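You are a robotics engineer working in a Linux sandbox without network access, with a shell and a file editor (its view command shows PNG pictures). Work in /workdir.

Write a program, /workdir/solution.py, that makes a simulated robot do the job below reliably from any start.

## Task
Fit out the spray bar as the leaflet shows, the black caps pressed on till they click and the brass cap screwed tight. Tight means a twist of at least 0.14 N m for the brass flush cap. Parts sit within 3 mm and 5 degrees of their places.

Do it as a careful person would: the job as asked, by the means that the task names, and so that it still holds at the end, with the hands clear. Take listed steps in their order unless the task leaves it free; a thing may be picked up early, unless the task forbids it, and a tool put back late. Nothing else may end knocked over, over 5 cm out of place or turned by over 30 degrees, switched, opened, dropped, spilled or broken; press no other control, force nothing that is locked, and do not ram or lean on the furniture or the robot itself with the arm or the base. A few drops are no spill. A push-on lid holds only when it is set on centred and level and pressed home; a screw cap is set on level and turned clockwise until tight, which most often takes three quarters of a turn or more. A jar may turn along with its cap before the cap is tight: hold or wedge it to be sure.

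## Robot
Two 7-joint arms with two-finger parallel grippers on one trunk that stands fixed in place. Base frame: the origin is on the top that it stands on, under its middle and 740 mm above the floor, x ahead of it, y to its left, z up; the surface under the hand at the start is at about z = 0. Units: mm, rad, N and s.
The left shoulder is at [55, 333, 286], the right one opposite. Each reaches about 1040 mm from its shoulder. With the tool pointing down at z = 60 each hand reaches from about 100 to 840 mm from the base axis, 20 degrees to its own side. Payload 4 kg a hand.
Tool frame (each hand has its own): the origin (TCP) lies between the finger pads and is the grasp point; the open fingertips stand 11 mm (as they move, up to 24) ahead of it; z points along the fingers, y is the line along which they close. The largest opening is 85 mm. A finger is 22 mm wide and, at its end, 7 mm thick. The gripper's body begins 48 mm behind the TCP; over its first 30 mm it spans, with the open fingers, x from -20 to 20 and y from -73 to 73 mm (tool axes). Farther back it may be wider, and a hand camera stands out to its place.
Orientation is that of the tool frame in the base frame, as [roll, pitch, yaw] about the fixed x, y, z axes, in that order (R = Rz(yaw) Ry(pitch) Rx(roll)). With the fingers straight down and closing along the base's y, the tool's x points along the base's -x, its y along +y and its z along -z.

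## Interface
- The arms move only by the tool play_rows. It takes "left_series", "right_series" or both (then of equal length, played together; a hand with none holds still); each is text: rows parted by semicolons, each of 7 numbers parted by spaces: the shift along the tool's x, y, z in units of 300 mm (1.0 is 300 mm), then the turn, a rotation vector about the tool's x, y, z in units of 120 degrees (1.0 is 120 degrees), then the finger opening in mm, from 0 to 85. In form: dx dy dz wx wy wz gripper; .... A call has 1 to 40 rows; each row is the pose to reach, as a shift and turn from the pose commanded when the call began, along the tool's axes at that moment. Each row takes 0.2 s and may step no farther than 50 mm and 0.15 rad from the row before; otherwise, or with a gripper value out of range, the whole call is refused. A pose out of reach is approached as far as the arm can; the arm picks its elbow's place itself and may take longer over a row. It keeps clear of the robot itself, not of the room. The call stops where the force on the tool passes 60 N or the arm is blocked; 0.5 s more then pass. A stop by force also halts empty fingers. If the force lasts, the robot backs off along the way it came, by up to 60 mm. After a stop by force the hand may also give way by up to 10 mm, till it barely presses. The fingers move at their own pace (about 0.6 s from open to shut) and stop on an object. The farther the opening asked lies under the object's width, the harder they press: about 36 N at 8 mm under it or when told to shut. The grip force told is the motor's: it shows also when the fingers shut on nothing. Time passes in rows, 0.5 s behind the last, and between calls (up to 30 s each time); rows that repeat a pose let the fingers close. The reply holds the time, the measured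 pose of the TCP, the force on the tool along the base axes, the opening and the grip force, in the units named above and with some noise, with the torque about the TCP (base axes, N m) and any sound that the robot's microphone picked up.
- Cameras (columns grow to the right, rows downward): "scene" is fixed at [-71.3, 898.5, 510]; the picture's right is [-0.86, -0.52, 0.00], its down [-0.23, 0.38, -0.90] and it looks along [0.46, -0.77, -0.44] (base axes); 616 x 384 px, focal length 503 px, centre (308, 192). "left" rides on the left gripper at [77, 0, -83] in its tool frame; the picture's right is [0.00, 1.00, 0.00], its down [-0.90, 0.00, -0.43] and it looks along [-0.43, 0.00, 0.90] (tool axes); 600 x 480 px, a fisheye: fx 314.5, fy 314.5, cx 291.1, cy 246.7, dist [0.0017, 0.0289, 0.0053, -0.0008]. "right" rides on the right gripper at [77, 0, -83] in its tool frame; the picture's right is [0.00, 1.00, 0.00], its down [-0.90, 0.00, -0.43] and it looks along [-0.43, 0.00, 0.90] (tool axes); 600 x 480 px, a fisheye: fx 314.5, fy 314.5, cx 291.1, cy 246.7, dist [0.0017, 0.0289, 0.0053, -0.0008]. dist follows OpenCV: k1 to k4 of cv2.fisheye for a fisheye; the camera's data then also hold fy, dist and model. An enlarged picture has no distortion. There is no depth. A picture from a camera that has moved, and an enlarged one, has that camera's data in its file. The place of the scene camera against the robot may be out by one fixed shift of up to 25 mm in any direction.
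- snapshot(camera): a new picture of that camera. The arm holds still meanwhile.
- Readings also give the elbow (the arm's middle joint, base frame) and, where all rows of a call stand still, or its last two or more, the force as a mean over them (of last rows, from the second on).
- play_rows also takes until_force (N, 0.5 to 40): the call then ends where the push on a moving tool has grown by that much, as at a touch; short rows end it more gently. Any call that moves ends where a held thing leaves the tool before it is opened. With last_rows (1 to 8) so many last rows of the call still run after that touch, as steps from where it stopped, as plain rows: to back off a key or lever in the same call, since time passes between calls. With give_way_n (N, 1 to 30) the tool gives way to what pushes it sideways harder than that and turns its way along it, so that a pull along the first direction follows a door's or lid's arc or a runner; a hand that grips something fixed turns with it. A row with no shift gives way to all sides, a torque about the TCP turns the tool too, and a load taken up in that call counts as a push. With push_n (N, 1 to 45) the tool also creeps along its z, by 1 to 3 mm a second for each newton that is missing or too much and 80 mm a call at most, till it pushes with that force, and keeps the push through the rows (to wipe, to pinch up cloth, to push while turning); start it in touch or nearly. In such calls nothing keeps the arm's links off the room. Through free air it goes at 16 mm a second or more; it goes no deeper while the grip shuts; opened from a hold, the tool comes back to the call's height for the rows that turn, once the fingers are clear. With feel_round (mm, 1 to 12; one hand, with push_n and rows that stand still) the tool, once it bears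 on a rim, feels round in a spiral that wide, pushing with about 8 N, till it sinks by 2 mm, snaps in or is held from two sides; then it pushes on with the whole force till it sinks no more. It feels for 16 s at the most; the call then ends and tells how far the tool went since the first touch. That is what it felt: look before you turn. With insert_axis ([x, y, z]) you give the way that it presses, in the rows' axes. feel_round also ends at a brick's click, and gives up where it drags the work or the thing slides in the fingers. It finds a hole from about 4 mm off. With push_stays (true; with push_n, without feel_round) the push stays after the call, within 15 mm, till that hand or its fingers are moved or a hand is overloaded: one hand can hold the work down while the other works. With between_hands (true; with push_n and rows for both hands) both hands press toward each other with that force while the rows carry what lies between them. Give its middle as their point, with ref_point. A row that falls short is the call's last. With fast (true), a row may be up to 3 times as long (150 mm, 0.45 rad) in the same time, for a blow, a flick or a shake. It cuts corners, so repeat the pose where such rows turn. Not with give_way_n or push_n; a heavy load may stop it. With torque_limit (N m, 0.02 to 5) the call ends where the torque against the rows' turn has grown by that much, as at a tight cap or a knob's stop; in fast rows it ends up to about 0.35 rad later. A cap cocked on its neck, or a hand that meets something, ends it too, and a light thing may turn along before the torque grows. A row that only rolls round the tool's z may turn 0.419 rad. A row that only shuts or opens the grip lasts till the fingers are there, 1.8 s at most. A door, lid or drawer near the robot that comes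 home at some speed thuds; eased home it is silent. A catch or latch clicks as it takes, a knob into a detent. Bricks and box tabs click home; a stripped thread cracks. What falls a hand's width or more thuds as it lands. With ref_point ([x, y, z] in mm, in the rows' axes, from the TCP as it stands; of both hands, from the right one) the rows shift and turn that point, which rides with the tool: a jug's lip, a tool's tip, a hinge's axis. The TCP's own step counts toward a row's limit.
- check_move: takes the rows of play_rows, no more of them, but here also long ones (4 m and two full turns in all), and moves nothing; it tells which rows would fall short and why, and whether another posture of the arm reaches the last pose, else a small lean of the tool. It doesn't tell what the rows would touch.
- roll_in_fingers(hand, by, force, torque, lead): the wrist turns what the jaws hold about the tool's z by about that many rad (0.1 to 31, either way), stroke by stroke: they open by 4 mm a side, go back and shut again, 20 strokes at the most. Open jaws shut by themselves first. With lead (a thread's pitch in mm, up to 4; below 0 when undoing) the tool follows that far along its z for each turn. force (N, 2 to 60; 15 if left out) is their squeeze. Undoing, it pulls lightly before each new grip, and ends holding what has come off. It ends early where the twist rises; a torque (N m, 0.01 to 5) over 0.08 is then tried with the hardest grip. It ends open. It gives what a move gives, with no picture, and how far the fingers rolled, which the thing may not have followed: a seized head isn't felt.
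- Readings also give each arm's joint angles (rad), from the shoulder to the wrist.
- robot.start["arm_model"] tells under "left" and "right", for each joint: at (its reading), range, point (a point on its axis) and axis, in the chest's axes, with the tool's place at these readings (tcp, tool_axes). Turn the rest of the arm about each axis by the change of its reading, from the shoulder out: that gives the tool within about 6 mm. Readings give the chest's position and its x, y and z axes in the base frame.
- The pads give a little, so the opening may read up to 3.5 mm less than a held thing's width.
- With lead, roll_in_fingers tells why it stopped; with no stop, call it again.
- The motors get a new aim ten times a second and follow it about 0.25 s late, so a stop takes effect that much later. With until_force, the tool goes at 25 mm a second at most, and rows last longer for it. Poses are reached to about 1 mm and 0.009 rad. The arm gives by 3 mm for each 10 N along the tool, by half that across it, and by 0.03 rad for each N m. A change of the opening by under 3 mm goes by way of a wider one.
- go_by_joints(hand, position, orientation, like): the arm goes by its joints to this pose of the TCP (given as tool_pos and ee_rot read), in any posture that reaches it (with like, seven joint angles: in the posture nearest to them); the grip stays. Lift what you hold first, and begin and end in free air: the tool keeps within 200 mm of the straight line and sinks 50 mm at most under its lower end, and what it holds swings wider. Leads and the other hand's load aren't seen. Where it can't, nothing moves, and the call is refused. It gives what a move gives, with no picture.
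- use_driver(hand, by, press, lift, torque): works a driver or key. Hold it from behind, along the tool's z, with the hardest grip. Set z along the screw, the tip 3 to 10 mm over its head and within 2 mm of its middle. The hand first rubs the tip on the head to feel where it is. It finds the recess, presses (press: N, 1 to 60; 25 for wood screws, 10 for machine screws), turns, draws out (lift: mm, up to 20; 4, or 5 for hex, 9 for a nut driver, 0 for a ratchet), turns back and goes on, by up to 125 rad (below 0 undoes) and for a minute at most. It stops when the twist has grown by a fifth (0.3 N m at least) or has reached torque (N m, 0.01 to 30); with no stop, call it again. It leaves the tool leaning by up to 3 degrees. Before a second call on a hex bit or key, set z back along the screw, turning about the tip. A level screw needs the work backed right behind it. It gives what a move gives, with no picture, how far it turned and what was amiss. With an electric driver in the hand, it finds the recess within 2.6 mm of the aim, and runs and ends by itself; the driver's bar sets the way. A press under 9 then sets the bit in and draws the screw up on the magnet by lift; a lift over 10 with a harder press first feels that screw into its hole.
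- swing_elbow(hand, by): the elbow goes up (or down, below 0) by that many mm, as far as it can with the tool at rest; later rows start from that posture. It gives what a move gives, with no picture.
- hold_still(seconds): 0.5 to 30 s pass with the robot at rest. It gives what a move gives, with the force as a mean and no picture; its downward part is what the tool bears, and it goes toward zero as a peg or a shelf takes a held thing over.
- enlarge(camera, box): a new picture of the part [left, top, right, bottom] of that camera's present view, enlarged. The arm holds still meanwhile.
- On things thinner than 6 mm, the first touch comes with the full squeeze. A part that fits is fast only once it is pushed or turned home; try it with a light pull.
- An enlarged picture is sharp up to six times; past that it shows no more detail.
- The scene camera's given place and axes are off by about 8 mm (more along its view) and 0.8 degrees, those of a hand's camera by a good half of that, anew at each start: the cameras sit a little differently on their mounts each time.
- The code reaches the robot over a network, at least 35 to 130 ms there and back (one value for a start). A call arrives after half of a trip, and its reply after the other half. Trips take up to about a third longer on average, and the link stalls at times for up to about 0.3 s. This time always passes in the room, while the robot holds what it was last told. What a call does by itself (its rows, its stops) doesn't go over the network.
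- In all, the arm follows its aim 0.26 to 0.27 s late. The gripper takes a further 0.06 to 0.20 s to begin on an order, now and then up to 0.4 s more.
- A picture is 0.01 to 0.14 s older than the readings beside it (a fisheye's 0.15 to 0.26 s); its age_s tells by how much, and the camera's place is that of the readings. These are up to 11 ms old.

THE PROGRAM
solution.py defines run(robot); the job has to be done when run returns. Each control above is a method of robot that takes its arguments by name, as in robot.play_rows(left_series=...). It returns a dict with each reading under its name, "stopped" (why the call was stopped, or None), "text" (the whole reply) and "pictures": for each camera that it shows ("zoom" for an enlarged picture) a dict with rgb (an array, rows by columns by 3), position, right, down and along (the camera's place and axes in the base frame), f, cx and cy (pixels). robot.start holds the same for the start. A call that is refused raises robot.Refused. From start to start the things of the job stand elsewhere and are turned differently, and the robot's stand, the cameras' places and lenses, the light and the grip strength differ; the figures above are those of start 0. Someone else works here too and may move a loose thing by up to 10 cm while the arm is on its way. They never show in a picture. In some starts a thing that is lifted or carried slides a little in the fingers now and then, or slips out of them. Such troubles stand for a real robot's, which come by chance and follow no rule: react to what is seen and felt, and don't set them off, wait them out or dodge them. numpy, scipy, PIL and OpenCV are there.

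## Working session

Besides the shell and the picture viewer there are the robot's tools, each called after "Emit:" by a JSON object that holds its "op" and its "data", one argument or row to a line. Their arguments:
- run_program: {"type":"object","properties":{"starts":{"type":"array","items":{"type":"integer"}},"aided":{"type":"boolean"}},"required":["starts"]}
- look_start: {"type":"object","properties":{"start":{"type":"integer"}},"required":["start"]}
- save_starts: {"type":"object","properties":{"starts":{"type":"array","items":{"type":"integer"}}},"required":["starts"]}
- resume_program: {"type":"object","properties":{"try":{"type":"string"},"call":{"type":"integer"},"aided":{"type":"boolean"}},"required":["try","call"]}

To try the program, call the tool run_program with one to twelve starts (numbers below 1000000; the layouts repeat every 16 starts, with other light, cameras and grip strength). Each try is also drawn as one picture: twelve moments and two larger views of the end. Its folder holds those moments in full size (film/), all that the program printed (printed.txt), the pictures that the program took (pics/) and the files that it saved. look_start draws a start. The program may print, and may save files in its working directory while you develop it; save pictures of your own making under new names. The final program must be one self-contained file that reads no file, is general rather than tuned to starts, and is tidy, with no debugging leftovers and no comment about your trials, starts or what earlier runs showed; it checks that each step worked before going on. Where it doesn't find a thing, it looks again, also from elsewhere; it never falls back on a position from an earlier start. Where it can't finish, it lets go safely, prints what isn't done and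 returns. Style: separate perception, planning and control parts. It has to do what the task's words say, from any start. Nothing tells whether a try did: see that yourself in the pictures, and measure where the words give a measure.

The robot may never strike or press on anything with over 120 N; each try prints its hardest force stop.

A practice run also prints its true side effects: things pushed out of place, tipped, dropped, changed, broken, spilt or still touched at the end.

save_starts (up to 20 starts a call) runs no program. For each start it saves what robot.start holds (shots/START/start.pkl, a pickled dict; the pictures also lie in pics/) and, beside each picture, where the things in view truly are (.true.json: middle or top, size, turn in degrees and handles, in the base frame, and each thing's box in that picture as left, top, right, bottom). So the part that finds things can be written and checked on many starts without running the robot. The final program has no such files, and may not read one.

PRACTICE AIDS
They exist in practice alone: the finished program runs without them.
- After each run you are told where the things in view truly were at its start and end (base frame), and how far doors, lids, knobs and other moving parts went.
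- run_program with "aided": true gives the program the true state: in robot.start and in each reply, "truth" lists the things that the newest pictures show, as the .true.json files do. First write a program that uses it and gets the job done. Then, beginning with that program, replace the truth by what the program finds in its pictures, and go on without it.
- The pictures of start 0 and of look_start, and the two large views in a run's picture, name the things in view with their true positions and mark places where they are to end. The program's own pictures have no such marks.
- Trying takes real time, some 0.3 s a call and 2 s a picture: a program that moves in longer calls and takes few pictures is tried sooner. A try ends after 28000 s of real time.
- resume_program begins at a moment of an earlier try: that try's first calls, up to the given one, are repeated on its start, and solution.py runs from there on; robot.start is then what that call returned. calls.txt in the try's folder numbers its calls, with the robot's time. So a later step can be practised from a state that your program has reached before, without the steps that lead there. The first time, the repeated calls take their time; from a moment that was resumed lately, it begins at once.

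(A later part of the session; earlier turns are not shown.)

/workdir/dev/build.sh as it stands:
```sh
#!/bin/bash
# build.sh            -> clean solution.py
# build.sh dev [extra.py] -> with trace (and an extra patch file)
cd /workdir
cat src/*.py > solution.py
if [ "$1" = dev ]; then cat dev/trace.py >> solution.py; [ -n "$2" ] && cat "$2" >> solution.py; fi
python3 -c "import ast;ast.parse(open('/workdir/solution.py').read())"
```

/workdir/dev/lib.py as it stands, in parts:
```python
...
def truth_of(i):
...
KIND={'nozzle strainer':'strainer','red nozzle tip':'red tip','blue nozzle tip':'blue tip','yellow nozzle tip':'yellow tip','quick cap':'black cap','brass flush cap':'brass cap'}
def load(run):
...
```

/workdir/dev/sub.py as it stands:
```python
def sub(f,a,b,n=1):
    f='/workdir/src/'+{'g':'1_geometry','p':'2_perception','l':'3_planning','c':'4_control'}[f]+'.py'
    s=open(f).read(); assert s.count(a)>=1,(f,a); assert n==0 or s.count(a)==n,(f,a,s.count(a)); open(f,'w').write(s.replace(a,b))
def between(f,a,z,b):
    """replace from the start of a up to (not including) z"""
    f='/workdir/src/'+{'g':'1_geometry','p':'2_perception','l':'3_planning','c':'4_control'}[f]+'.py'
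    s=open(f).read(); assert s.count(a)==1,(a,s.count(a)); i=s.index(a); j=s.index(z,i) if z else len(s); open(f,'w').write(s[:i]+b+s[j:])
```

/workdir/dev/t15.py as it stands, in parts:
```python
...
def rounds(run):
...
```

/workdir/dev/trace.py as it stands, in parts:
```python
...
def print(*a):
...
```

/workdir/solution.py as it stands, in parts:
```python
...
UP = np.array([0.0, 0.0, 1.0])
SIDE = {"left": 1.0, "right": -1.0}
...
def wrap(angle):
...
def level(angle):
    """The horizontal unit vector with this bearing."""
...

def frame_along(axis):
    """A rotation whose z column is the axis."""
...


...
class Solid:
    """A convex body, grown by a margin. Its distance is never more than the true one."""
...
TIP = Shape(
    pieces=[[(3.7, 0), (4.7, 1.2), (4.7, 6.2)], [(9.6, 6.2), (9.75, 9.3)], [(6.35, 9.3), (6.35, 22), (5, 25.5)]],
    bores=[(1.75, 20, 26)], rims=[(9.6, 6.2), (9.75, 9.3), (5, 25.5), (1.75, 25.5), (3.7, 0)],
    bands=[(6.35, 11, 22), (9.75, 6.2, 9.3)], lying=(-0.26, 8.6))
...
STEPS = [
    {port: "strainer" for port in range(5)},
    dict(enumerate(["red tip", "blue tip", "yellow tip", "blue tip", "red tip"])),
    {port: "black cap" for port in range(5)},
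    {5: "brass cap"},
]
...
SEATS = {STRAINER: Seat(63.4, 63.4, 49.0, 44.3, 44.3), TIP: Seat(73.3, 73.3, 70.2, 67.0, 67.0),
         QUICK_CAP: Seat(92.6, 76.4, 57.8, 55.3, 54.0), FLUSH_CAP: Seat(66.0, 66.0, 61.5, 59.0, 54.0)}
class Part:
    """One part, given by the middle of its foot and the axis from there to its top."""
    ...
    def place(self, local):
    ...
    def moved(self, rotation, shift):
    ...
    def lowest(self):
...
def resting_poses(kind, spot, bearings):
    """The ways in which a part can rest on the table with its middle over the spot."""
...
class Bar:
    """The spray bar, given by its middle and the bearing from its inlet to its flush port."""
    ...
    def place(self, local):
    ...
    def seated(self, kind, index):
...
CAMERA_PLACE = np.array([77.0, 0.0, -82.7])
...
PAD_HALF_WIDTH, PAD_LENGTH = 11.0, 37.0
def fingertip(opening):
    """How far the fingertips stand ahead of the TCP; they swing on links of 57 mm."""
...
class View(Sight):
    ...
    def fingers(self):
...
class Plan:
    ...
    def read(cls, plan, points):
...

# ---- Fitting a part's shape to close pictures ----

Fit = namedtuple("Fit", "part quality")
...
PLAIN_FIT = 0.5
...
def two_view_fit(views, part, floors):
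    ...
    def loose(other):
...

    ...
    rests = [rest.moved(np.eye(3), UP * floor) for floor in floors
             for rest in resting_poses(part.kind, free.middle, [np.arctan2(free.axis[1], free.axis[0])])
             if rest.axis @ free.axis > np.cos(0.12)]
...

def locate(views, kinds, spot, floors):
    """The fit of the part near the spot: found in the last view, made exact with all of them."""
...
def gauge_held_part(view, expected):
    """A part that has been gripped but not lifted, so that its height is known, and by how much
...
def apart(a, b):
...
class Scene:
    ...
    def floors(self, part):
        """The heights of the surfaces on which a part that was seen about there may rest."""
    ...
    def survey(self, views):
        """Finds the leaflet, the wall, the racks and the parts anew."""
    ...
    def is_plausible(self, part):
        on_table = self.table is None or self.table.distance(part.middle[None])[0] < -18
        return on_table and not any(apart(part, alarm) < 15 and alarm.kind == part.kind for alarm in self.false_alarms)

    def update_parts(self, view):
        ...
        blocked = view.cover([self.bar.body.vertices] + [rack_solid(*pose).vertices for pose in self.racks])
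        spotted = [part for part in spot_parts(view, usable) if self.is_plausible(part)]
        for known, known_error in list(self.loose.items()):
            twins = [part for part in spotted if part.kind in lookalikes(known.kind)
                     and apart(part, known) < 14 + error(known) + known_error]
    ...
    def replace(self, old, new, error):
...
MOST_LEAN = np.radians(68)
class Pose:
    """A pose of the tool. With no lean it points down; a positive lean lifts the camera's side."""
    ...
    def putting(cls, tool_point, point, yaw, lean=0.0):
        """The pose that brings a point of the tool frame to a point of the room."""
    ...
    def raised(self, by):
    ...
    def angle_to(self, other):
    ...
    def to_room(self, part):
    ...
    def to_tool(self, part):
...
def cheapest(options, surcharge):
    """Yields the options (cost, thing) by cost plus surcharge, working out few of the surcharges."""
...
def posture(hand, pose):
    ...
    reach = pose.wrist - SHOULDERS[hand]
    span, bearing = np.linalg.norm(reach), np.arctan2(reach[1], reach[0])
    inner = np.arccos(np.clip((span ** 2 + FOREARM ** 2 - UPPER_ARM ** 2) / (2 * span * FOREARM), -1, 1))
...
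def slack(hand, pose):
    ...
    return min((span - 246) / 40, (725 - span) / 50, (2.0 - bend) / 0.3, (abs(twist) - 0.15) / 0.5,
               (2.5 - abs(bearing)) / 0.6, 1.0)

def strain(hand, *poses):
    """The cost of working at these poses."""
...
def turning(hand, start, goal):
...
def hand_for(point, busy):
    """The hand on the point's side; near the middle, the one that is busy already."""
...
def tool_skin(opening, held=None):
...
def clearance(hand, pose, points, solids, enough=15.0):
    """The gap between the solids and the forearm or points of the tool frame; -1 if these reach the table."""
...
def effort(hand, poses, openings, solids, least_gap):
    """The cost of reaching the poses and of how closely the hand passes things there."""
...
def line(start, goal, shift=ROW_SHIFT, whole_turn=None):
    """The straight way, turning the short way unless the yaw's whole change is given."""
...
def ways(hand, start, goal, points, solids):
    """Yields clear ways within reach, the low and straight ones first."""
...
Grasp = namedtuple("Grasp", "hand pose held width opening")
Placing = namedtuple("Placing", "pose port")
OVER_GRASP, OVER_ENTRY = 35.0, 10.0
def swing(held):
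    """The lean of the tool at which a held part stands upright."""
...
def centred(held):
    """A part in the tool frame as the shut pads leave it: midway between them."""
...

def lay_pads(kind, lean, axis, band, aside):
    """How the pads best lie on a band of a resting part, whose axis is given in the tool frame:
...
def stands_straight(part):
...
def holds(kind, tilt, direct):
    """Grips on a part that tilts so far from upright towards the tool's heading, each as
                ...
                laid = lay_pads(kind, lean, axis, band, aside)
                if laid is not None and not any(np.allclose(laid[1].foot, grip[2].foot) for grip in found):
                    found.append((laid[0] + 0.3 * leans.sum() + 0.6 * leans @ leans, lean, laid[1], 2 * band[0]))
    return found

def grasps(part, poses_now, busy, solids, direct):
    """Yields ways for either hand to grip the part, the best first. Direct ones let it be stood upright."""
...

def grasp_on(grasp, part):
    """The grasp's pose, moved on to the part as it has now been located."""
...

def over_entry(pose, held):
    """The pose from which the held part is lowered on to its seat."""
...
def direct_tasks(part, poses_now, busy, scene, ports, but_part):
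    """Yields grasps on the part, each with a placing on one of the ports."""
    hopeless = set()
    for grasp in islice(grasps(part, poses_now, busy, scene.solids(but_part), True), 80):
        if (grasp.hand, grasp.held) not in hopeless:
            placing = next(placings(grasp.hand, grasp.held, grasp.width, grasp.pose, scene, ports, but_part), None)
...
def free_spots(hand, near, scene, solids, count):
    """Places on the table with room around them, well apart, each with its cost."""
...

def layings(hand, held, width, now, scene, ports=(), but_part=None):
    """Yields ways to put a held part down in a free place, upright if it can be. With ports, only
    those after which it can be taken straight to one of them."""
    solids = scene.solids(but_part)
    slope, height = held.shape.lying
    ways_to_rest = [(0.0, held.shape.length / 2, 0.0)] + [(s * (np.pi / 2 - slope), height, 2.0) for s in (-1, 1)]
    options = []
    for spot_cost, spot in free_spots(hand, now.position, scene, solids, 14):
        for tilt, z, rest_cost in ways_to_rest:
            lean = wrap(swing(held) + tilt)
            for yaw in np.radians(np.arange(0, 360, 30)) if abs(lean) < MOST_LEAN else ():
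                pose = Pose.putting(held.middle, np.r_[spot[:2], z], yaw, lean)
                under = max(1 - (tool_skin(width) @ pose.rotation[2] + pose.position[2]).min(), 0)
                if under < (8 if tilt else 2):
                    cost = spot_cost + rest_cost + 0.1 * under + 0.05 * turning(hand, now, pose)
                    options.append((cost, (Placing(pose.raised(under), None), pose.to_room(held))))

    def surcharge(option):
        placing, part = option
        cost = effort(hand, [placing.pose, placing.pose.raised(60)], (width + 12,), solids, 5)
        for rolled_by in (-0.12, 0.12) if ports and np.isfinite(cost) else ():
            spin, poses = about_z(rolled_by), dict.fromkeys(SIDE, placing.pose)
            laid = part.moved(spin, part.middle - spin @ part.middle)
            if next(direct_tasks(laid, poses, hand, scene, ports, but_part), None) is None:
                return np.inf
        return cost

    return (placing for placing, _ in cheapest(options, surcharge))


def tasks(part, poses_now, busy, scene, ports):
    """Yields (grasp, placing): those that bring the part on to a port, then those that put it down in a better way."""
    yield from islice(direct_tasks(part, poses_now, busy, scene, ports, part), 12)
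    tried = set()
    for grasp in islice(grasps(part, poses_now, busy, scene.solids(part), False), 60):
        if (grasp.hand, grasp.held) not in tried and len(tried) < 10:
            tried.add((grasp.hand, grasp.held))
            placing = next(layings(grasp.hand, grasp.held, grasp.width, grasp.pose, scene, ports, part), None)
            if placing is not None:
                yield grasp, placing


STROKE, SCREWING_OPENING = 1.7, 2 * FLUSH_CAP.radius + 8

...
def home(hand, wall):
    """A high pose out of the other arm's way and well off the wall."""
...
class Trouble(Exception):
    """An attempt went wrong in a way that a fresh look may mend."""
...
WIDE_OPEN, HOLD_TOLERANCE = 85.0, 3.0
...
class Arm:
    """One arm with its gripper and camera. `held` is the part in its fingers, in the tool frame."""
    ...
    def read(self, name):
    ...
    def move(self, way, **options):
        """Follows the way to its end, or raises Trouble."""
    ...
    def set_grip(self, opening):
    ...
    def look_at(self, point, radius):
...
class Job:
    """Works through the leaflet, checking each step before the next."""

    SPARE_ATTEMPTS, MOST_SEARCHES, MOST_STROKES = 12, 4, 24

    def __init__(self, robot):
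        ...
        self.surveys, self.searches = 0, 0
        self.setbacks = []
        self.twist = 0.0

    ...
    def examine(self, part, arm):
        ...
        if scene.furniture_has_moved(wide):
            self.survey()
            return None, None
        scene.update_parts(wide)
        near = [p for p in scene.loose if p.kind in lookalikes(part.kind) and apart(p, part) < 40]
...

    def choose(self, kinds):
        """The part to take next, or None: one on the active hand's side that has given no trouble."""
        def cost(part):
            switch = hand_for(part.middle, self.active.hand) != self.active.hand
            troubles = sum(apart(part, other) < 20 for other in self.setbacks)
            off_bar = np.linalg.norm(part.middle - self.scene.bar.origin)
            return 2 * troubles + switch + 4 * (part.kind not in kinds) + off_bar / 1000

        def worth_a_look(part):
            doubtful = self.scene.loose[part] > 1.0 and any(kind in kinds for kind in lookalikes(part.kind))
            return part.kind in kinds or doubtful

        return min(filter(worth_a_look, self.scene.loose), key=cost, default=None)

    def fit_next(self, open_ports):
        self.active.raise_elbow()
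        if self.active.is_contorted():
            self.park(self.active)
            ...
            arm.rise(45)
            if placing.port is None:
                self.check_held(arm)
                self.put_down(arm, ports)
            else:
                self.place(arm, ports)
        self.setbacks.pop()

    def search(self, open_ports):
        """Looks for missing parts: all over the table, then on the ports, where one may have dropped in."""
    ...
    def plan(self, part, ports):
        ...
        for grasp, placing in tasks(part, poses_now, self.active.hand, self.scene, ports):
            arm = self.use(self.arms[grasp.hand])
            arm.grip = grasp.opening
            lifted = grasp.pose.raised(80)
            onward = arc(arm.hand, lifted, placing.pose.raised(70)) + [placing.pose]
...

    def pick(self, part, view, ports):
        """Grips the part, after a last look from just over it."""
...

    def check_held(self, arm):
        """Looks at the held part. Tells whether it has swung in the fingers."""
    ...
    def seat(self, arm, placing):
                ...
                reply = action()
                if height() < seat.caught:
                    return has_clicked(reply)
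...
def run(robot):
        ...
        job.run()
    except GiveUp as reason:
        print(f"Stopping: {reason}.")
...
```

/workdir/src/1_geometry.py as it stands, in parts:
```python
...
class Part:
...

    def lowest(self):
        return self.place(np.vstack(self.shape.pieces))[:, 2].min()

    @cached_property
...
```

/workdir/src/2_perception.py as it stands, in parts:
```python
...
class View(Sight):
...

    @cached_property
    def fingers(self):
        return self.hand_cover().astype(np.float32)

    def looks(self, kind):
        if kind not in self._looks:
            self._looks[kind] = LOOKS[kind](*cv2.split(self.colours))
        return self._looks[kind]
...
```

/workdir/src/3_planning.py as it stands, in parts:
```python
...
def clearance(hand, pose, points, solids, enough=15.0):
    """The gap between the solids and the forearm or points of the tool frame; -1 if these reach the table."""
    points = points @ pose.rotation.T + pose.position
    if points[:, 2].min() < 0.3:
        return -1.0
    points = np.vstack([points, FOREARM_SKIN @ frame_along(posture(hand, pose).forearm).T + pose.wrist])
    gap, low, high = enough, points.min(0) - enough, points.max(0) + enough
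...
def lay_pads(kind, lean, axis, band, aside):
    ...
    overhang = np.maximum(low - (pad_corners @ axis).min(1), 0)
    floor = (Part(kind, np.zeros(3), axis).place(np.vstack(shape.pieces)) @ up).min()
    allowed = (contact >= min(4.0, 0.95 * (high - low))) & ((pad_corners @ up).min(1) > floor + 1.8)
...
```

```bash
cd /workdir/dev; cat > t16.py <<'E'
from t15 import *
RUNS=[r for r in RUNS if r!='009_start8']
true,false=[],[]
for run in RUNS:
    job,R=rounds(run); T=truth_of(int(run.split('start')[1])); T=[(KIND[t['name']],np.array(t['centre'])) for t in T if t['name'] in KIND]
    for views in R:
        sc=Scene(); sc.find_tall_things(views); sc.bar=b=find_bar(views)
        sc.racks=find_racks(views,sc.furniture()+[b.body])
        for v in views:
            usable=sc.usable_pixels(v); blocked=v.cover([b.body.vertices]+[rack_solid(*p).vertices for p in sc.racks])
            for p in spot_parts(v,usable):
                if abs((p.foot-b.origin)@about_z(b.bearing))[1]<32 and abs((p.foot-b.origin)@about_z(b.bearing))[0]<190 and p.kind in('brass cap','yellow tip'): continue
                px=v.project(lathe([(34,0),(44,0)],16)+p.foot)
                seen=sample((usable['black cap']&~blocked).astype(np.float32),px)>0.99
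                f=sample(v.looks('table'),px[seen]).mean() if seen.sum()>=4 else 1
                ok=any(k in lookalikes(p.kind) and np.linalg.norm(p.middle[:2]-c[:2])<30 for k,c in T)
                (true if ok else false).append((round(float(f),2),int(seen.sum()),run[4:],p.kind,*p.foot[:2].astype(int).tolist(),int(sc.table.distance(p.middle[None])[0])))
print(len(true),len(false))
print(*sorted(true)[:14],sep='\n'); print('min edge',sorted(t[-1] for t in true)[-10:])
print(*sorted([f for f in false if f[-1]<0],reverse=True)[:30],sep='\n')
print('outside',*sorted([f for f in false if f[-1]>=0],reverse=True)[:5],sep='\n')
E
python3 t16.py
```

```text
1077 551
(0.64, 29, 'start16', 'black cap', 366, 123, -112)
(0.65, 29, 'start16', 'black cap', 367, 133, -112)
(0.7, 18, 'start0', 'strainer', 390, 182, -114)
(0.71, 18, 'start15', 'blue tip', 362, 193, -112)
(0.72, 20, 'start7', 'black cap', 298, 110, -112)
(0.72, 25, 'start0', 'black cap', 370, 132, -112)
(0.72, 25, 'start16', 'black cap', 363, 131, -112)
(0.73, 17, 'start15', 'blue tip', 368, 191, -112)
(0.73, 22, 'start6', 'strainer', 348, 105, -114)
(0.75, 22, 'start6', 'strainer', 351, 107, -114)
(0.75, 24, 'start0', 'black cap', 365, 129, -112)
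(0.76, 24, 'start0', 'black cap', 365, 135, -112)
(0.76, 29, 'start15', 'blue tip', 362, 190, -112)
(0.77, 18, 'start11', 'blue tip', 299, 40, -112)
min edge [-110, -110, -110, -110, -110, -110, -110, -110, -110, -110]
(1.0, 32, 'start12', 'black cap', -35, -160, -112)
(1.0, 32, 'start12', 'black cap', -36, -156, -112)
(1.0, 32, 'start12', 'black cap', -37, -163, -112)
(0.91, 15, 'start3', 'black cap', 748, 472, -1)
(0.9, 20, 'start6', 'black cap', 744, 505, -2)
(0.9, 20, 'start2', 'black cap', 742, 511, -5)
(0.9, 20, 'start15', 'black cap', 716, 758, -6)
(0.86, 20, 'start13', 'black cap', 745, 529, -5)
(0.82, 22, 'start12', 'black cap', 918, -225, -4)
(0.82, 20, 'start3', 'black cap', 748, 720, -1)
(0.8, 20, 'start15', 'black cap', 722, 609, -3)
(0.78, 18, 'start12', 'strainer', 615, -798, -20)
(0.77, 20, 'start7', 'strainer', 49, -516, -5)
(0.77, 20, 'start10', 'strainer', 21, -525, -1)
(0.76, 22, 'start6', 'black cap', 743, 611, -3)
(0.76, 19, 'start15', 'black cap', 722, 615, -3)
(0.74, 25, 'start10', 'black cap', 429, 783, -6)
(0.71, 14, 'start6', 'black cap', 734, -119, -9)
(0.7, 22, 'start9', 'black cap', 725, -573, -2)
(0.7, 20, 'start3', 'strainer', 92, -483, -1)
(0.7, 17, 'start6', 'black cap', 744, 369, -1)
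(0.69, 17, 'start13', 'black cap', 735, -358, -2)
(0.66, 32, 'start12', 'strainer', 532, -881, -21)
(0.66, 31, 'start4', 'strainer', 111, -615, -30)
(0.65, 29, 'start10', 'black cap', 376, 782, -7)
(0.65, 21, 'start12', 'black cap', -253, 136, -20)
(0.64, 22, 'start16', 'black cap', -6, 783, -1)
(0.63, 31, 'start10', 'strainer', 188, -511, -14)
(0.63, 27, 'start12', 'strainer', 537, -893, -8)
(0.62, 32, 'start7', 'strainer', 220, -500, -19)
outside
(0.82, 11, 'start14', 'black cap', -157, -60, 5)
(0.82, 11, 'start10', 'black cap', -164, -57, 10)
(0.8, 5, 'start14', 'black cap', -162, 585, 15)
(0.75, 13, 'start10', 'black cap', -164, -307, 12)
(0.75, 8, 'start14', 'black cap', -159, -582, 3)
```

```bash
cd /workdir; python3 - <<'E'
import sys; sys.path.insert(0,'dev')
from sub import *
# phantoms
sub('p','''        on_table = self.table is None or self.table.distance(part.middle[None])[0] < -18
''','''        on_table = self.table is None or self.table.distance(part.middle[None])[0] < -40
''')
sub('p','''        spotted = [part for part in spot_parts(view, usable) if self.is_plausible(part)]
''','''        spotted = [part for part in spot_parts(view, usable)
                   if self.is_plausible(part) and has_table_around(view, part, usable["black cap"] & ~blocked)]
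''')
sub('p','''# ---- Fitting a part's shape to close pictures ----
''','''def has_table_around(view, part, usable):
    pixels = view.project(lathe([(34, 0), (44, 0)], 16) + part.foot)
    seen = sample(usable.astype(np.float32), pixels) > 0.99
    return seen.sum() < 8 or sample(view.looks("table"), pixels[seen]).mean() > 0.5


# ---- Fitting a part's shape to close pictures ----
''')
# reach: the upper arm must not swing back towards the mast
sub('l','''(2.5 - abs(bearing)) / 0.6, 1.0)''','''(2.5 - SIDE[hand] * bearing) / 0.6, (1.8 + SIDE[hand] * bearing) / 0.5, 1.0)''')
# flange holds
sub('l','''def lay_pads(kind''','''def is_square(held):
    """Whether a held part lies flat between the pads, not askew."""
    return abs(held.axis[1]) < 0.05


def free_length(held, width):
    """How far a held part's foot stands out from between the pads."""
    heights = np.arange(0, held.shape.length, 0.1)
    x, _, z = (held.foot + heights[:, None] * held.axis).T
    return heights[((np.abs(x) <= PAD_HALF_WIDTH) & (z <= fingertip(width))).argmax()]


def catching_height(held, width):
    """The height of its foot at which a held part can be let go. Pads that hold a tip by its
    flange stop on the strainer, and the tip has to drop the rest of the way."""
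    seat = SEATS[held.shape]
    return seat.entry - 1.5 if held.shape is TIP and free_length(held, width) < 6 else seat.caught


def lay_pads(kind''')
sub('l','''                if laid is not None and not any(np.allclose(laid[1].foot, grip[2].foot) for grip in found):
                    found.append''','''                if laid is None or any(np.allclose(laid[1].foot, grip[2].foot) for grip in found):
                    continue
                if not direct or free_length(laid[1], 2 * band[0]) > 2.3:
                    found.append''')
between('l','def grasps(part','def over_entry','''def square_grips(part, heading, direct):
    """Yields (cost, pose, held part, width) with the pads flat on the part. Direct ones let it be stood upright."""
    if stands_straight(part):
        yaws = np.radians(np.arange(0, 360, 15)) + heading
    else:
        yaws = bearing_of(part.axis) + np.array([0, np.pi])
    for yaw in yaws:
        tilt = round(np.arctan2(part.axis @ level(yaw), part.axis[2]), 2)
        for cost, lean, held, width in holds(part.kind, tilt, direct):
            yield cost, Pose.putting(held.middle, part.middle, yaw, lean), held, width


def skew_grips(part):
    """Yields the like for pinches across the corners of a lying part, which serve only to get it out of a tight spot."""
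    body = part.place(np.vstack(part.shape.pieces))
    for skew in np.radians(np.r_[30:151:15, 210:331:15]) if abs(part.axis[2]) < 0.5 else ():
        for lean in np.radians([0, -12, 12]):
            yaw = bearing_of(part.axis) + skew
            closing = level(yaw + np.pi / 2)
            ends = body[[(body @ closing).argmin(), (body @ closing).argmax()]]
            width = (ends[1] - ends[0]) @ closing
            for aside in (0, -4, 4):
                tip = ends.mean(0) + aside * level(yaw)
                tip[2] = part.lowest() + 2.5 + PAD_HALF_WIDTH * abs(np.sin(lean))
                pose = Pose.putting(UP * fingertip(width), tip, yaw, lean)
                if np.abs((ends - pose.position) @ pose.rotation[:, 0]).max() < PAD_HALF_WIDTH - 0.5:
                    yield abs(np.cos(skew)) + abs(lean) + 0.05 * abs(aside), pose, pose.to_tool(part), width


def grasps(grips, poses_now, busy, solids):
    """Yields the grips that either hand can take, the best first."""
    options = [(cost + tight + 0.4 * (hand != busy), Grasp(hand, pose, held, width, width + room))
               for cost, pose, held, width in grips for room, tight in ((14, 0), (7, 0.3)) for hand in SIDE]

    def surcharge(grasp):
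        poses = [grasp.pose, grasp.pose.raised(OVER_GRASP), grasp.pose.raised(80)]
        line_of_sight = np.linspace(grasp.held.middle, CAMERA_PLACE, 16)[4:]
        hidden = clearance(grasp.hand, grasp.pose, line_of_sight, solids) < 6
        return effort(grasp.hand, poses, (grasp.opening, grasp.width), solids, 0.5) + 0.8 * hidden \\
            + 0.05 * turning(grasp.hand, poses_now[grasp.hand], grasp.pose)

    return cheapest(options, surcharge)


def grasp_on(grasp, part):
    """The grasp's pose, moved on to the part as it has now been located."""
    yaw = grasp.pose.yaw
    if not stands_straight(part):
        yaw += wrap(2 * (bearing_of(part.axis) - bearing_of(grasp.pose.to_room(grasp.held).axis))) / 2
    return Pose.putting(grasp.held.middle, part.middle, yaw, grasp.pose.lean)


''')
sub('g','''def frame_along''','''def bearing_of(vector):
    return np.arctan2(vector[1], vector[0])


def frame_along''')
sub('l','''np.arctan2(reach[1], reach[0])''','bearing_of(reach)')
sub('p','''np.arctan2(free.axis[1], free.axis[0])''','bearing_of(free.axis)')
sub('l','''    for grasp in islice(grasps(part, poses_now, busy, scene.solids(but_part), True), 80):
''','''    grips = square_grips(part, poses_now[busy].yaw, direct=True)
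    for grasp in islice(grasps(grips, poses_now, busy, scene.solids(but_part)), 80):
''')
between('l','def layings(','STROKE, SCREWING','''def layings(hand, held, width, now, scene, ports=(), but_part=None):
    """Yields ways to put a held part down in a free place, upright if it can be. With ports, only
    those after which it can be taken straight to one of them."""
    solids, on_its_side = scene.solids(but_part), np.pi / 2 - held.shape.lying[0]
    leans = [(wrap(swing(held) + tilt), tilt != 0) for tilt in (0, on_its_side, -on_its_side)]
    options = []
    for lean, lying in leans if is_square(held) else [(now.lean, True)]:
        level_pose = Pose(np.zeros(3), 0, lean)
        laid = level_pose.to_room(held)
        under = max(laid.lowest() + 1 - (tool_skin(width) @ level_pose.rotation[2]).min(), 0)
        if abs(lean) > MOST_LEAN or under > (8 if lying else 2):
            continue
        for spot_cost, spot in free_spots(hand, now.position, scene, solids, 14):
            for yaw in np.radians(np.arange(0, 360, 30)):
                pose = Pose.putting(held.middle, np.r_[spot[:2], laid.middle[2] - laid.lowest()], yaw, lean)
                cost = spot_cost + 2 * lying + 0.1 * under + 0.05 * turning(hand, now, pose)
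                options.append((cost, (Placing(pose.raised(under), None), pose.to_room(held))))

    def surcharge(option):
        placing, part = option
        cost = effort(hand, [placing.pose, placing.pose.raised(60)], (width + 12,), solids, 5)
        for rolled_by in (-0.12, 0.12) if ports and np.isfinite(cost) else ():
            spin, poses = about_z(rolled_by), dict.fromkeys(SIDE, placing.pose)
            laid = part.moved(spin, part.middle - spin @ part.middle)
            grasp, onward = next(direct_tasks(laid, poses, hand, scene, ports, but_part), (None, None))
            if grasp is None:
                return np.inf
            cost += 0.5 * (strain(grasp.hand, grasp.pose) + strain(grasp.hand, onward.pose))
        return cost

    return (placing for placing, _ in cheapest(options, surcharge))


def tasks(part, poses_now, busy, scene, ports):
    """Yields (grasp, placing): those that bring the part on to a port, then those that put it down in a better way."""
    yield from islice(direct_tasks(part, poses_now, busy, scene, ports, part), 12)
    for grips in (square_grips(part, poses_now[busy].yaw, direct=False), skew_grips(part)):
        tried = set()
        for grasp in islice(grasps(grips, poses_now, busy, scene.solids(part)), 60):
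            if (grasp.hand, grasp.held) not in tried and len(tried) < 10:
                tried.add((grasp.hand, grasp.held))
                placing = next(layings(grasp.hand, grasp.held, grasp.width, grasp.pose, scene, ports, part), None)
                if placing is not None:
                    yield grasp, placing


''')
# control
sub('c','''SPARE_ATTEMPTS, MOST_SEARCHES, MOST_STROKES = 12, 4, 24''','''SPARE_ATTEMPTS, MOST_SETBACKS, MOST_SEARCHES, MOST_STROKES = 20, 3, 4, 24''')
sub('c','''        self.setbacks = []
        self.twist''','''        self.setbacks, self.failed_grasps = [], []
        self.twist''')
between('c','    def choose(self','    def fit_next','''    def choose(self, kinds):
        """The part to take next, or None: best one on the active hand's side that has given no trouble."""
        def troubles(part):
            return sum(apart(part, other) < 20 for other in self.setbacks)

        def cost(part):
            switch = hand_for(part.middle, self.active.hand) != self.active.hand
            off_bar = np.linalg.norm(part.middle - self.scene.bar.origin)
            return 2 * troubles(part) + switch + 4 * (part.kind not in kinds) + off_bar / 1000

        def worth_a_look(part):
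            doubtful = self.scene.loose[part] > 1.0 and any(kind in kinds for kind in lookalikes(part.kind))
            return (part.kind in kinds or doubtful) and troubles(part) < self.MOST_SETBACKS

        return min(filter(worth_a_look, self.scene.loose), key=cost, default=None)

''')
sub('c','''            if placing.port is None:
                self.check_held(arm)
                self.put_down(arm, ports)
            else:
                self.place(arm, ports)
        self.setbacks.pop()
''','''            if placing.port is None:
                if is_square(arm.held):
                    self.check_held(arm)
                self.put_down(arm, ports)
            else:
                self.place(arm, ports)
        self.setbacks.pop()
''')
sub('c','''        self.survey()
        arm = self.active
''','''        self.setbacks, self.failed_grasps = [], []
        self.survey()
        arm = self.active
''')
sub('c','''            arm = self.use(self.arms[grasp.hand])
            arm.grip = grasp.opening
''','''            if any(is_like(grasp, failed) for failed in self.failed_grasps):
                continue
            arm = self.use(self.arms[grasp.hand])
            arm.grip = grasp.opening
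''')
sub('l','''def grasp_on(''','''def is_like(grasp, other):
    near = np.linalg.norm(grasp.pose.position - other.pose.position) < 12
    return grasp.hand == other.hand and near and grasp.pose.angle_to(other.pose) < 0.3


def grasp_on(''')
between('c','    def pick(self','    def check_held','''    def approach(self, part, view, ports):
        """Brings a hand over the part and has a last look at it. Returns the task and the part."""
        for _ in range(3):
            task, way = self.plan(part, ports)
            self.failed_grasps.append(task.grasp)
            task.arm.move(way)
            close = task.arm.look_at(part.middle, 32)
            views = [view, close] if view.camera is close.camera else [close]
            fit = locate(views, [part.kind], part.middle, self.scene.floors(part))
            if fit.quality < PLAIN_FIT - 0.15:
                raise Trouble(f"the {part.kind} is not under the hand")
            self.scene.replace(part, fit.part, 1.0)
            if np.linalg.norm(fit.part.middle - part.middle) < 4 and fit.part.axis @ part.axis > np.cos(0.2):
                return task, fit.part
            self.failed_grasps.pop()
            part = fit.part
        raise Trouble(f"the {part.kind} could not be located")

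    def pick(self, part, view, ports):
        """Grips the part and finds how it sits in the fingers. A grasp counts as failed until it holds."""
        task, part = self.approach(part, view, ports)
        arm, grasp, square = task.arm, task.grasp, is_square(task.grasp.held)
        pose = grasp_on(grasp, part)
        above = pose.raised(OVER_GRASP - 6)
        arm.move(line(arm.pose, above) + line(above, pose, 5), until_force=5)
        arm.set_grip(0.0)
        if abs(arm.width - grasp.width) > HOLD_TOLERANCE if square else arm.width < 8:
            arm.set_grip(grasp.opening)
            raise Trouble(f"the fingers missed the {part.kind}")
        self.failed_grasps.pop()
        del self.scene.loose[part]
        arm.held, arm.held_width = arm.pose.to_tool(part), grasp.width if square else arm.width
        if square:
            view = arm.look_at(part.middle, 28)
            part, arm.held_excess = gauge_held_part(view, arm.pose.to_room(centred(arm.pose.to_tool(part))))
            arm.held = centred(arm.pose.to_tool(part))
        return task

''')
sub('c','''                if height() < seat.caught:''','''                if height() < catching_height(arm.held, arm.held_width):''')
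sub('c','''    except GiveUp as reason:''','''    except (GiveUp, Trouble) as reason:''')
E
cat > dev/x_resume.py <<'E'

def _resume(self):
    import base64
    st = pickle.loads(base64.b64decode(STATE)); sc = self.scene
    for h, a in self.arms.items():
        a.camera.mount, a.camera.table_tints = st['mounts'][h], st['tints'][h]
        a.camera.lens, a.camera.size = st['lens'][h]; a.grip, a.offset = st['grips'][h], st['offsets'][h]
        sc.bars[h] = sc.bar = Bar(*st['bars'][h])
    self.active = self.arms[st['active']]
    for k, v in st['readings'].items(): self.active.readings.setdefault(k, v)
    sc.leaflet, sc.table, sc.wall, sc.racks = st['leaflet'], Solid(st['table']), [Solid(w) for w in st['wall']], st['racks']
    sc.loose = {Part(k, f, a): e for k, f, a, e in st['loose']}
    sc.loose = {p: e for p, e in sc.loose.items() if sc.is_plausible(p)}
    sc.fitted = [[sc.bar.seated(k, i) for k in s] for i, s in enumerate(st['fitted'])]
    self.surveys = 1
    for step in STEPS[FIRST:min(LAST+1, 3)]: self.do_step(step)
    if LAST >= 3: self.persist(self.fit_flush_cap)
Job.run = _resume
_cam = Arm.__init__
def _arm(self, robot, hand, readings):
    robot.start.setdefault('pictures', {})
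    if robot.start['pictures'] is None: robot.start['pictures'] = {}
    robot.start['pictures'].setdefault(hand, dict(rgb=np.zeros((480, 600, 3))))
    _cam(self, robot, hand, readings)
Arm.__init__ = _arm
E
cat > dev/resume.sh <<'E'
#!/bin/bash
# resume.sh RUN FIRST LAST [extra.py] : builds a solution.py that goes on from that step of the run
cd /workdir; dev/build.sh dev dev/x_resume.py
python3 - "$@" >> solution.py <<'P'
import sys,base64,pickle
run,a,b=sys.argv[1:4]; blob=open(f'runs/{run}/state_{a}.pkl','rb').read()
print(f'STATE={base64.b64encode(blob)!r}\nFIRST,LAST={a},{b}')
sys.stderr.write('call %d\n'%pickle.loads(blob)['n'])
P
[ -n "$4" ] && cat "$4" >> solution.py; true
E
chmod +x dev/resume.sh
cat > dev/t17.py <<'E'
from lib import *
Part.__repr__ = lambda p: '%s%s%s' % (p.kind, p.foot.round(1), p.axis.round(2))
Pose.__repr__ = lambda p: '%s%s' % (p.position.round(1), np.degrees(p.angles).round(0))
def scene_of(run,k):
    st=pickle.load(open(f'/workdir/runs/{run}/state_{k}.pkl','rb')); sc=Scene()
    for h in SIDE: sc.bars[h]=sc.bar=Bar(*st['bars'][h])
    sc.leaflet, sc.table, sc.wall, sc.racks = st['leaflet'], Solid(st['table']), [Solid(w) for w in st['wall']], st['racks']
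    sc.loose = {Part(k, f, a): e for k, f, a, e in st['loose']}
    sc.fitted = [[sc.bar.seated(k, i) for k in s] for i, s in enumerate(st['fitted'])]
    return sc
def test(sc,p,ports=(0,),depth=0):
    for q in list(sc.loose):
        if apart(p,q)<22: del sc.loose[q]
    hand=hand_for(p.middle,'right'); t=time.time()
    g,pl=next(tasks(p,{h:home(h,sc.wall) for h in SIDE},hand,sc,ports),(None,None))
    if g is None: print(' '*depth*4,p,'NONE','%.1fs'%(time.time()-t)); return
    w=next(ways(g.hand,g.pose.raised(50),pl.pose.raised(40),tool_skin(g.width,g.held),sc.solids()),None)
    print(' '*depth*4,p,'|',*g[:3],round(g.width,1),'fl %.1f'%free_length(g.held,g.width),'|',*pl,w and len(w),'%.1fs'%(time.time()-t))
    if pl.port is None and depth<2: test(sc,pl.pose.to_room(g.held),ports,depth+1)
if __name__=='__main__':
    test(scene_of('014_start7',0),Part('strainer',[381.5,347.9,6.2],[-.71,.67,.19]),(0,1,2))
    sc=scene_of('014_start6',1)
    test(sc,Part('red tip',[414.9,-40.6,11.9],[.48,.84,-.26]),(0,4))
    for a in range(6):
      for ports in ((0,),(4,)): test(sc,resting_poses('red tip',np.array([493,-119.]),[a*1.05])[2],ports)
E
cd dev; python3 t17.py
```

```text
 strainer[381.5 347.9   6.2][-0.71  0.67  0.19] NONE 2.1s
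 red tip[414.9 -40.6  11.9][ 0.48  0.84 -0.26] | right [424.6 -31.8  26.3][330.   0.   0.] red tip[  4.1 -12.5  14.4][-0.    0.97  0.26] 26.9 fl 0.0 | [ 565.9 -180.2   26.2][180.   0.   0.] None 33 2.3s
     red tip[ 570.  -167.7   11.8][-0.   -0.97 -0.26] | right [ 570.  -189.1   26.1][-90.  50.   0.] red tip[ 2.8  0.  25.6][-0.82  0.   -0.58] 19.5 fl 2.6 | [324.8 -55.4  84.1][480. -55.   0.] 4 25 0.1s
 red tip[ 480.7 -119.    11.9][ 0.97  0.   -0.26] | right [ 495.7 -119.    26. ][180.   0.   0.] red tip[-15.    0.   14.1][0.97 0.   0.26] 19.5 fl 4.2 | [ 570.  -182.7   25.9][90. -0.  0.] None 17 6.6s
     red tip[ 570.  -167.7   11.8][-0.   -0.97 -0.26] | right [ 570.  -189.1   26.1][-90.  50.   0.] red tip[ 2.8  0.  25.6][-0.82  0.   -0.58] 19.5 fl 2.6 | [296.1 145.3  84.1][360. -55.   0.] 0 24 0.1s
 red tip[ 480.7 -119.    11.9][ 0.97  0.   -0.26] | right [ 495.7 -119.    26. ][180.   0.   0.] red tip[-15.    0.   14.1][0.97 0.   0.26] 19.5 fl 4.2 | [ 570.  -182.7   25.9][90. -0.  0.] None 17 0.4s
     red tip[ 570.  -167.7   11.8][-0.   -0.97 -0.26] | right [ 570.  -189.1   26.1][-90.  50.   0.] red tip[ 2.8  0.  25.6][-0.82  0.   -0.58] 19.5 fl 2.6 | [324.8 -55.4  84.1][480. -55.   0.] 4 25 0.1s
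 red tip[ 486.9 -129.7   11.9][ 0.48  0.84 -0.26] | right [ 494.3 -116.7   26. ][60.  0.  0.] red tip[15.   0.  14.1][-0.97  0.    0.26] 19.5 fl 4.2 | [ 391.3 -327.7   25.9][60.  0.  0.] None 6 7.1s
     red tip[ 383.8 -340.7   11.8][ 0.48  0.84 -0.26] | left [ 394.6 -322.1   26.1][60. 50.  0.] red tip[ 2.8  0.  25.6][-0.82  0.   -0.58] 19.5 fl 2.6 | [319.4 163.3  84.1][615. -55.   0.] 0 32 0.1s
 red tip[ 486.9 -129.7   11.9][ 0.48  0.84 -0.26] | right [ 494.3 -116.7   26. ][60.  0.  0.] red tip[15.   0.  14.1][-0.97  0.    0.26] 19.5 fl 4.2 | [ 570.  -417.3   25.9][90.  0.  0.] None 7 2.7s
     red tip[ 570.  -432.3   11.8][ 0.    0.97 -0.26] | right [ 570.  -410.9   26.1][90. 50.  0.] red tip[ 2.8  0.  25.6][-0.82  0.   -0.58] 19.5 fl 2.6 | [324.8 -55.4  84.1][480. -55.   0.] 4 15 0.0s
 red tip[ 499.2 -129.6   11.9][-0.49  0.83 -0.26] | right [ 489.6 -113.1   27.7][120.  40.   0.] red tip[ 4.5  0.  24.4][-0.91  0.   -0.42] 19.5 fl 0.7 | [ 570.  -186.8   27.6][270.  40.   0.] None 42 6.2s
     red tip[ 570.  -167.7   11.8][-0.   -0.97 -0.26] | right [ 570.  -189.1   26.1][-90.  50.   0.] red tip[ 2.8  0.  25.6][-0.82  0.   -0.58] 19.5 fl 2.6 | [296.1 145.3  84.1][360. -55.   0.] 0 24 0.1s
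 red tip[ 499.2 -129.6   11.9][-0.49  0.83 -0.26] | right [ 489.6 -113.1   27.7][120.  40.   0.] red tip[ 4.5  0.  24.4][-0.91  0.   -0.42] 19.5 fl 0.7 | [ 570.  -186.8   27.6][270.  40.   0.] None 42 1.4s
     red tip[ 570.  -167.7   11.8][-0.   -0.97 -0.26] | right [ 570.  -189.1   26.1][-90.  50.   0.] red tip[ 2.8  0.  25.6][-0.82  0.   -0.58] 19.5 fl 2.6 | [324.8 -55.4  84.1][480. -55.   0.] 4 25 0.0s
 red tip[ 505.3 -118.9   11.9][-0.97 -0.01 -0.26] | right [ 487.5 -119.    28. ][  0. -10.   0.] red tip[-14.7   0.   19. ][1.   0.   0.08] 19.5 fl 3.8 | [ 570.  -185.5   27.9][ 90. -10.   0.] None 37 6.6s
     red tip[ 570.  -167.7   11.8][-0.   -0.97 -0.26] | right [ 570.  -189.1   26.1][-90.  50.   0.] red tip[ 2.8  0.  25.6][-0.82  0.   -0.58] 19.5 fl 2.6 | [296.1 145.3  84.1][360. -55.   0.] 0 24 0.1s
 red tip[ 505.3 -118.9   11.9][-0.97 -0.01 -0.26] | right [ 487.5 -119.    28. ][  0. -10.   0.] red tip[-14.7   0.   19. ][1.   0.   0.08] 19.5 fl 3.8 | [ 570.  -185.5   27.9][ 90. -10.   0.] None 37 2.1s
     red tip[ 570.  -167.7   11.8][-0.   -0.97 -0.26] | right [ 570.  -189.1   26.1][-90.  50.   0.] red tip[ 2.8  0.  25.6][-0.82  0.   -0.58] 19.5 fl 2.6 | [324.8 -55.4  84.1][480. -55.   0.] 4 25 0.0s
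 red tip[ 499.  -108.3   11.9][-0.47 -0.84 -0.26] | right [ 490.3 -123.8   28. ][-119.   10.    0.] red tip[14.7  0.  19. ][-1.    0.    0.08] 19.5 fl 3.8 | [ 630.  -245.5   27.9][270.  10.   0.] None 11 7.0s
     red tip[ 630.  -227.7   11.8][-0.   -0.97 -0.26] | right [ 630.  -249.1   26.1][-90.  50.   0.] red tip[ 2.8  0.  25.6][-0.82  0.   -0.58] 19.5 fl 2.6 | [296.1 145.3  84.1][360. -55.   0.] 0 26 0.1s
 red tip[ 499.  -108.3   11.9][-0.47 -0.84 -0.26] | right [ 490.3 -123.8   28. ][-119.   10.    0.] red tip[14.7  0.  19. ][-1.    0.    0.08] 19.5 fl 3.8 | [ 630.  -245.5   27.9][270.  10.   0.] None 11 0.9s
     red tip[ 630.  -227.7   11.8][-0.   -0.97 -0.26] | right [ 630.  -249.1   26.1][-90.  50.   0.] red tip[ 2.8  0.  25.6][-0.82  0.   -0.58] 19.5 fl 2.6 | [324.8 -55.4  84.1][480. -55.   0.] 4 25 0.0s
 red tip[ 486.7 -108.4   11.9][ 0.49 -0.83 -0.26] | right [ 496.5 -124.9   27.7][-59.  40.   0.] red tip[ 4.5  0.  24.4][-0.91  0.   -0.42] 19.5 fl 0.7 | [ 570.  -186.8   27.6][270.  40.   0.] None 5 3.9s
     red tip[ 570.  -167.7   11.8][-0.   -0.97 -0.26] | right [ 570.  -189.1   26.1][-90.  50.   0.] red tip[ 2.8  0.  25.6][-0.82  0.   -0.58] 19.5 fl 2.6 | [296.1 145.3  84.1][360. -55.   0.] 0 24 0.1s
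 red tip[ 486.7 -108.4   11.9][ 0.49 -0.83 -0.26] | right [ 496.5 -124.9   27.7][-59.  40.   0.] red tip[ 4.5  0.  24.4][-0.91  0.   -0.42] 19.5 fl 0.7 | [ 570.  -186.8   27.6][270.  40.   0.] None 5 0.3s
     red tip[ 570.  -167.7   11.8][-0.   -0.97 -0.26] | right [ 570.  -189.1   26.1][-90.  50.   0.] red tip[ 2.8  0.  25.6][-0.82  0.   -0.58] 19.5 fl 2.6 | [324.8 -55.4  84.1][480. -55.   0.] 4 25 0.0s
```

```bash
cd /workdir/dev; cat > t18.py <<'E'
from t17 import *
sc=scene_of('014_start7',0); p=Part('strainer',[381.5,347.9,6.2],[-.71,.67,.19])
print(sc.racks,[q for q in sc.loose if apart(p,q)<120])
for q in list(sc.loose):
    if apart(p,q)<22: del sc.loose[q]
print([ (rack_solid(*r).distance(p.place(np.vstack(p.shape.pieces))).min()) for r in sc.racks])
G=list(skew_grips(p)); print(len(G))
for c,pose,held,w in G:
    g=clearance('left',pose,tool_skin(w+7),sc.solids())
    if g>-3: print(pose,round(w,1),round(g,1),round(strain('left',pose,pose.raised(80)),2))
E
python3 t18.py; python3 - <<'E'
import json,glob
for f in glob.glob('/workdir/shots/7/pics/*.true.json'):
    for t in json.load(open(f))['things']:
        if t['name'] not in ('quick cap',) and 'tip' not in t['name']: print(f[-18:],{k:v for k,v in t.items() if k!='box'})
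E
```

```text
[array([ 387.  , -168.  ,    1.58]), array([409.  , 390.5 ,   1.44])] [strainer[364. 364.   0.][0. 0. 1.], black cap[311.6 326.1   0. ][0. 0. 1.]]
[np.float64(386.2729487039905), np.float64(-3.220762992371988)]
142
[371.9 359.4  26.7][167.   0.   0.] 26.8 -2.7 0.0
[367.1 360.6  28.5][167.  12.   0.] 26.8 -2.3 1.97
[368.6 359.1  26.4][182.   0.   0.] 30.4 -0.9 0.0
[363.7 359.   28.2][182.  12.   0.] 30.4 -0.5 inf
[371.9 359.4  26.7][347.   0.   0.] 26.8 -2.7 0.33
[367.1 360.6  28.5][347. -12.   0.] 26.8 -2.3 inf
[368.6 359.1  26.4][362.   0.   0.] 30.4 -0.9 inf
[363.7 359.   28.2][362. -12.   0.] 30.4 -0.5 inf
00_scene.true.json {'name': 'nozzle strainer', 'centre': [451.0, 618.0, 15.0], 'size': [20.0, 20.0, 29.0], 'yaw': 18.0, 'tilt': 0, 'foot_top_z': [0.0, 29.0]}
00_scene.true.json {'name': 'nozzle strainer', 'centre': [260.0, 421.0, 15.0], 'size': [20.0, 20.0, 29.0], 'yaw': 150.0, 'tilt': 0, 'foot_top_z': [0.0, 29.0]}
00_scene.true.json {'name': 'nozzle strainer', 'centre': [188.0, 258.0, 15.0], 'size': [20.0, 20.0, 29.0], 'yaw': 6.0, 'tilt': 0, 'foot_top_z': [0.0, 29.0]}
00_scene.true.json {'name': 'nozzle strainer', 'centre': [95.0, 227.0, 15.0], 'size': [20.0, 20.0, 29.0], 'yaw': -120.0, 'tilt': 0, 'foot_top_z': [0.0, 29.0]}
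00_scene.true.json {'name': 'nozzle strainer', 'centre': [371.0, 357.0, 9.0], 'size': [20.0, 20.0, 29.0], 'yaw': 47.0, 'tilt': 79, 'foot_top_z': [-4.0, 21.0]}
00_scene.true.json {'name': 'brass flush cap', 'centre': [570.0, -154.0, 11.0], 'size': [27.0, 27.0, 21.0], 'yaw': 152.0, 'tilt': 0, 'foot_top_z': [0.0, 21.0]}
00_right.true.json {'name': 'nozzle strainer', 'centre': [451.0, 618.0, 15.0], 'size': [20.0, 20.0, 29.0], 'yaw': 18.0, 'tilt': 0, 'foot_top_z': [0.0, 29.0]}
00_right.true.json {'name': 'nozzle strainer', 'centre': [260.0, 421.0, 15.0], 'size': [20.0, 20.0, 29.0], 'yaw': 150.0, 'tilt': 0, 'foot_top_z': [0.0, 29.0]}
00_right.true.json {'name': 'nozzle strainer', 'centre': [188.0, 258.0, 15.0], 'size': [20.0, 20.0, 29.0], 'yaw': 6.0, 'tilt': 0, 'foot_top_z': [0.0, 29.0]}
00_right.true.json {'name': 'nozzle strainer', 'centre': [95.0, 227.0, 15.0], 'size': [20.0, 20.0, 29.0], 'yaw': -120.0, 'tilt': 0, 'foot_top_z': [0.0, 29.0]}
00_right.true.json {'name': 'nozzle strainer', 'centre': [371.0, 357.0, 9.0], 'size': [20.0, 20.0, 29.0], 'yaw': 47.0, 'tilt': 79, 'foot_top_z': [-4.0, 21.0]}
00_right.true.json {'name': 'brass flush cap', 'centre': [570.0, -154.0, 11.0], 'size': [27.0, 27.0, 21.0], 'yaw': 152.0, 'tilt': 0, 'foot_top_z': [0.0, 21.0]}
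000_left.true.json {'name': 'nozzle strainer', 'centre': [451.0, 618.0, 15.0], 'size': [20.0, 20.0, 29.0], 'yaw': 18.0, 'tilt': 0, 'foot_top_z': [0.0, 29.0]}
000_left.true.json {'name': 'nozzle strainer', 'centre': [260.0, 421.0, 15.0], 'size': [20.0, 20.0, 29.0], 'yaw': 150.0, 'tilt': 0, 'foot_top_z': [0.0, 29.0]}
000_left.true.json {'name': 'nozzle strainer', 'centre': [188.0, 258.0, 15.0], 'size': [20.0, 20.0, 29.0], 'yaw': 6.0, 'tilt': 0, 'foot_top_z': [0.0, 29.0]}
000_left.true.json {'name': 'nozzle strainer', 'centre': [95.0, 227.0, 15.0], 'size': [20.0, 20.0, 29.0], 'yaw': -120.0, 'tilt': 0, 'foot_top_z': [0.0, 29.0]}
000_left.true.json {'name': 'nozzle strainer', 'centre': [371.0, 357.0, 9.0], 'size': [20.0, 20.0, 29.0], 'yaw': 47.0, 'tilt': 79, 'foot_top_z': [-4.0, 21.0]}
000_left.true.json {'name': 'brass flush cap', 'centre': [570.0, -154.0, 11.0], 'size': [27.0, 27.0, 21.0], 'yaw': 152.0, 'tilt': 0, 'foot_top_z': [0.0, 21.0]}
```

```bash
cd /workdir; python3 - <<'E'
import sys; sys.path.insert(0,'dev')
from sub import *
sub('l','''"""The gap between the solids and the forearm or points of the tool frame; -1 if these reach the table."""''','''"""The gap between the solids and the forearm or points of the tool frame; far below 0 if these reach the table."""''')
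sub('l','''        return -1.0
''','''        return -10.0
''')
sub('l','np.r_[30:151:15, 210:331:15]','np.r_[20:161:10, 200:341:10]')
sub('l','for aside in (0, -4, 4):','for aside in (0, -2, 2, -4, 4):')
sub('l','''def grasps(grips, poses_now, busy, solids):
    """Yields the grips that either hand can take, the best first."""
''','''def grasps(part, grips, poses_now, busy, solids):
    """Yields the grips that either hand can take, the best first. The fingers may go as deep into a
    solid as the part seems to, for the thing itself can't be there."""
    least_gap = np.clip(1 + min(solid.distance(part.surface).min() for solid in solids), -2.5, 0.5)
''')
sub('l','(grasp.opening, grasp.width), solids, 0.5)','(grasp.opening, grasp.width), solids, least_gap)')
sub('l','grasps(grips, poses','grasps(part, grips, poses',2)
sub('l','''    body = part.place(np.vstack(part.shape.pieces))
    for skew''','''    body = part.surface
    for skew''')
sub('l','''(Part(kind, np.zeros(3), axis).place(np.vstack(shape.pieces)) @ up)''','''(Part(kind, np.zeros(3), axis).surface @ up)''')
sub('g','''    def lowest(self):
        return self.place(np.vstack(self.shape.pieces))[:, 2].min()
''','''    @cached_property
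    def surface(self):
        return self.place(np.vstack(self.shape.pieces))

    def lowest(self):
        return self.surface[:, 2].min()
''')
E
cd dev; python3 t17.py | head -4
```

```text
 strainer[381.5 347.9   6.2][-0.71  0.67  0.19] | left [360.4 367.8  32. ][137.   0.   0.] strainer[29.1  0.  25.8][-0.98  0.   -0.19] 19.5 fl 18.4 | [322.6 522.9  31.5][120.   0.   0.] None 4 0.9s
     strainer[337.1 497.7   5.8][-0.49  0.85  0.19] | left [318.5 530.   28.3][120.  30.   0.] strainer[21.   0.  38.2][-0.76  0.   -0.66] 19.5 fl 21.5 | [268.6 260.4  85.2][615. -49.   0.] 0 22 0.1s
 red tip[414.9 -40.6  11.9][ 0.48  0.84 -0.26] | right [421.4 -30.   26.3][320.   0.   0.] red tip[ -1.8 -12.3  14.4][0.17 0.95 0.26] 26.9 fl 0.0 | [ 569.7 -180.2   26.2][180.   0.   0.] None 31 2.4s
     red tip[ 567.9 -167.9   11.8][ 0.17 -0.95 -0.26] | right [ 571.6 -189.    26.1][-80.  50.   0.] red tip[ 2.8  0.  25.6][-0.82  0.   -0.58] 19.5 fl 2.6 | [324.8 -55.4  84.1][480. -55.   0.] 4 26 0.1s
```

```bash
cd /workdir; dev/build.sh dev
```

```text
(no output)
```

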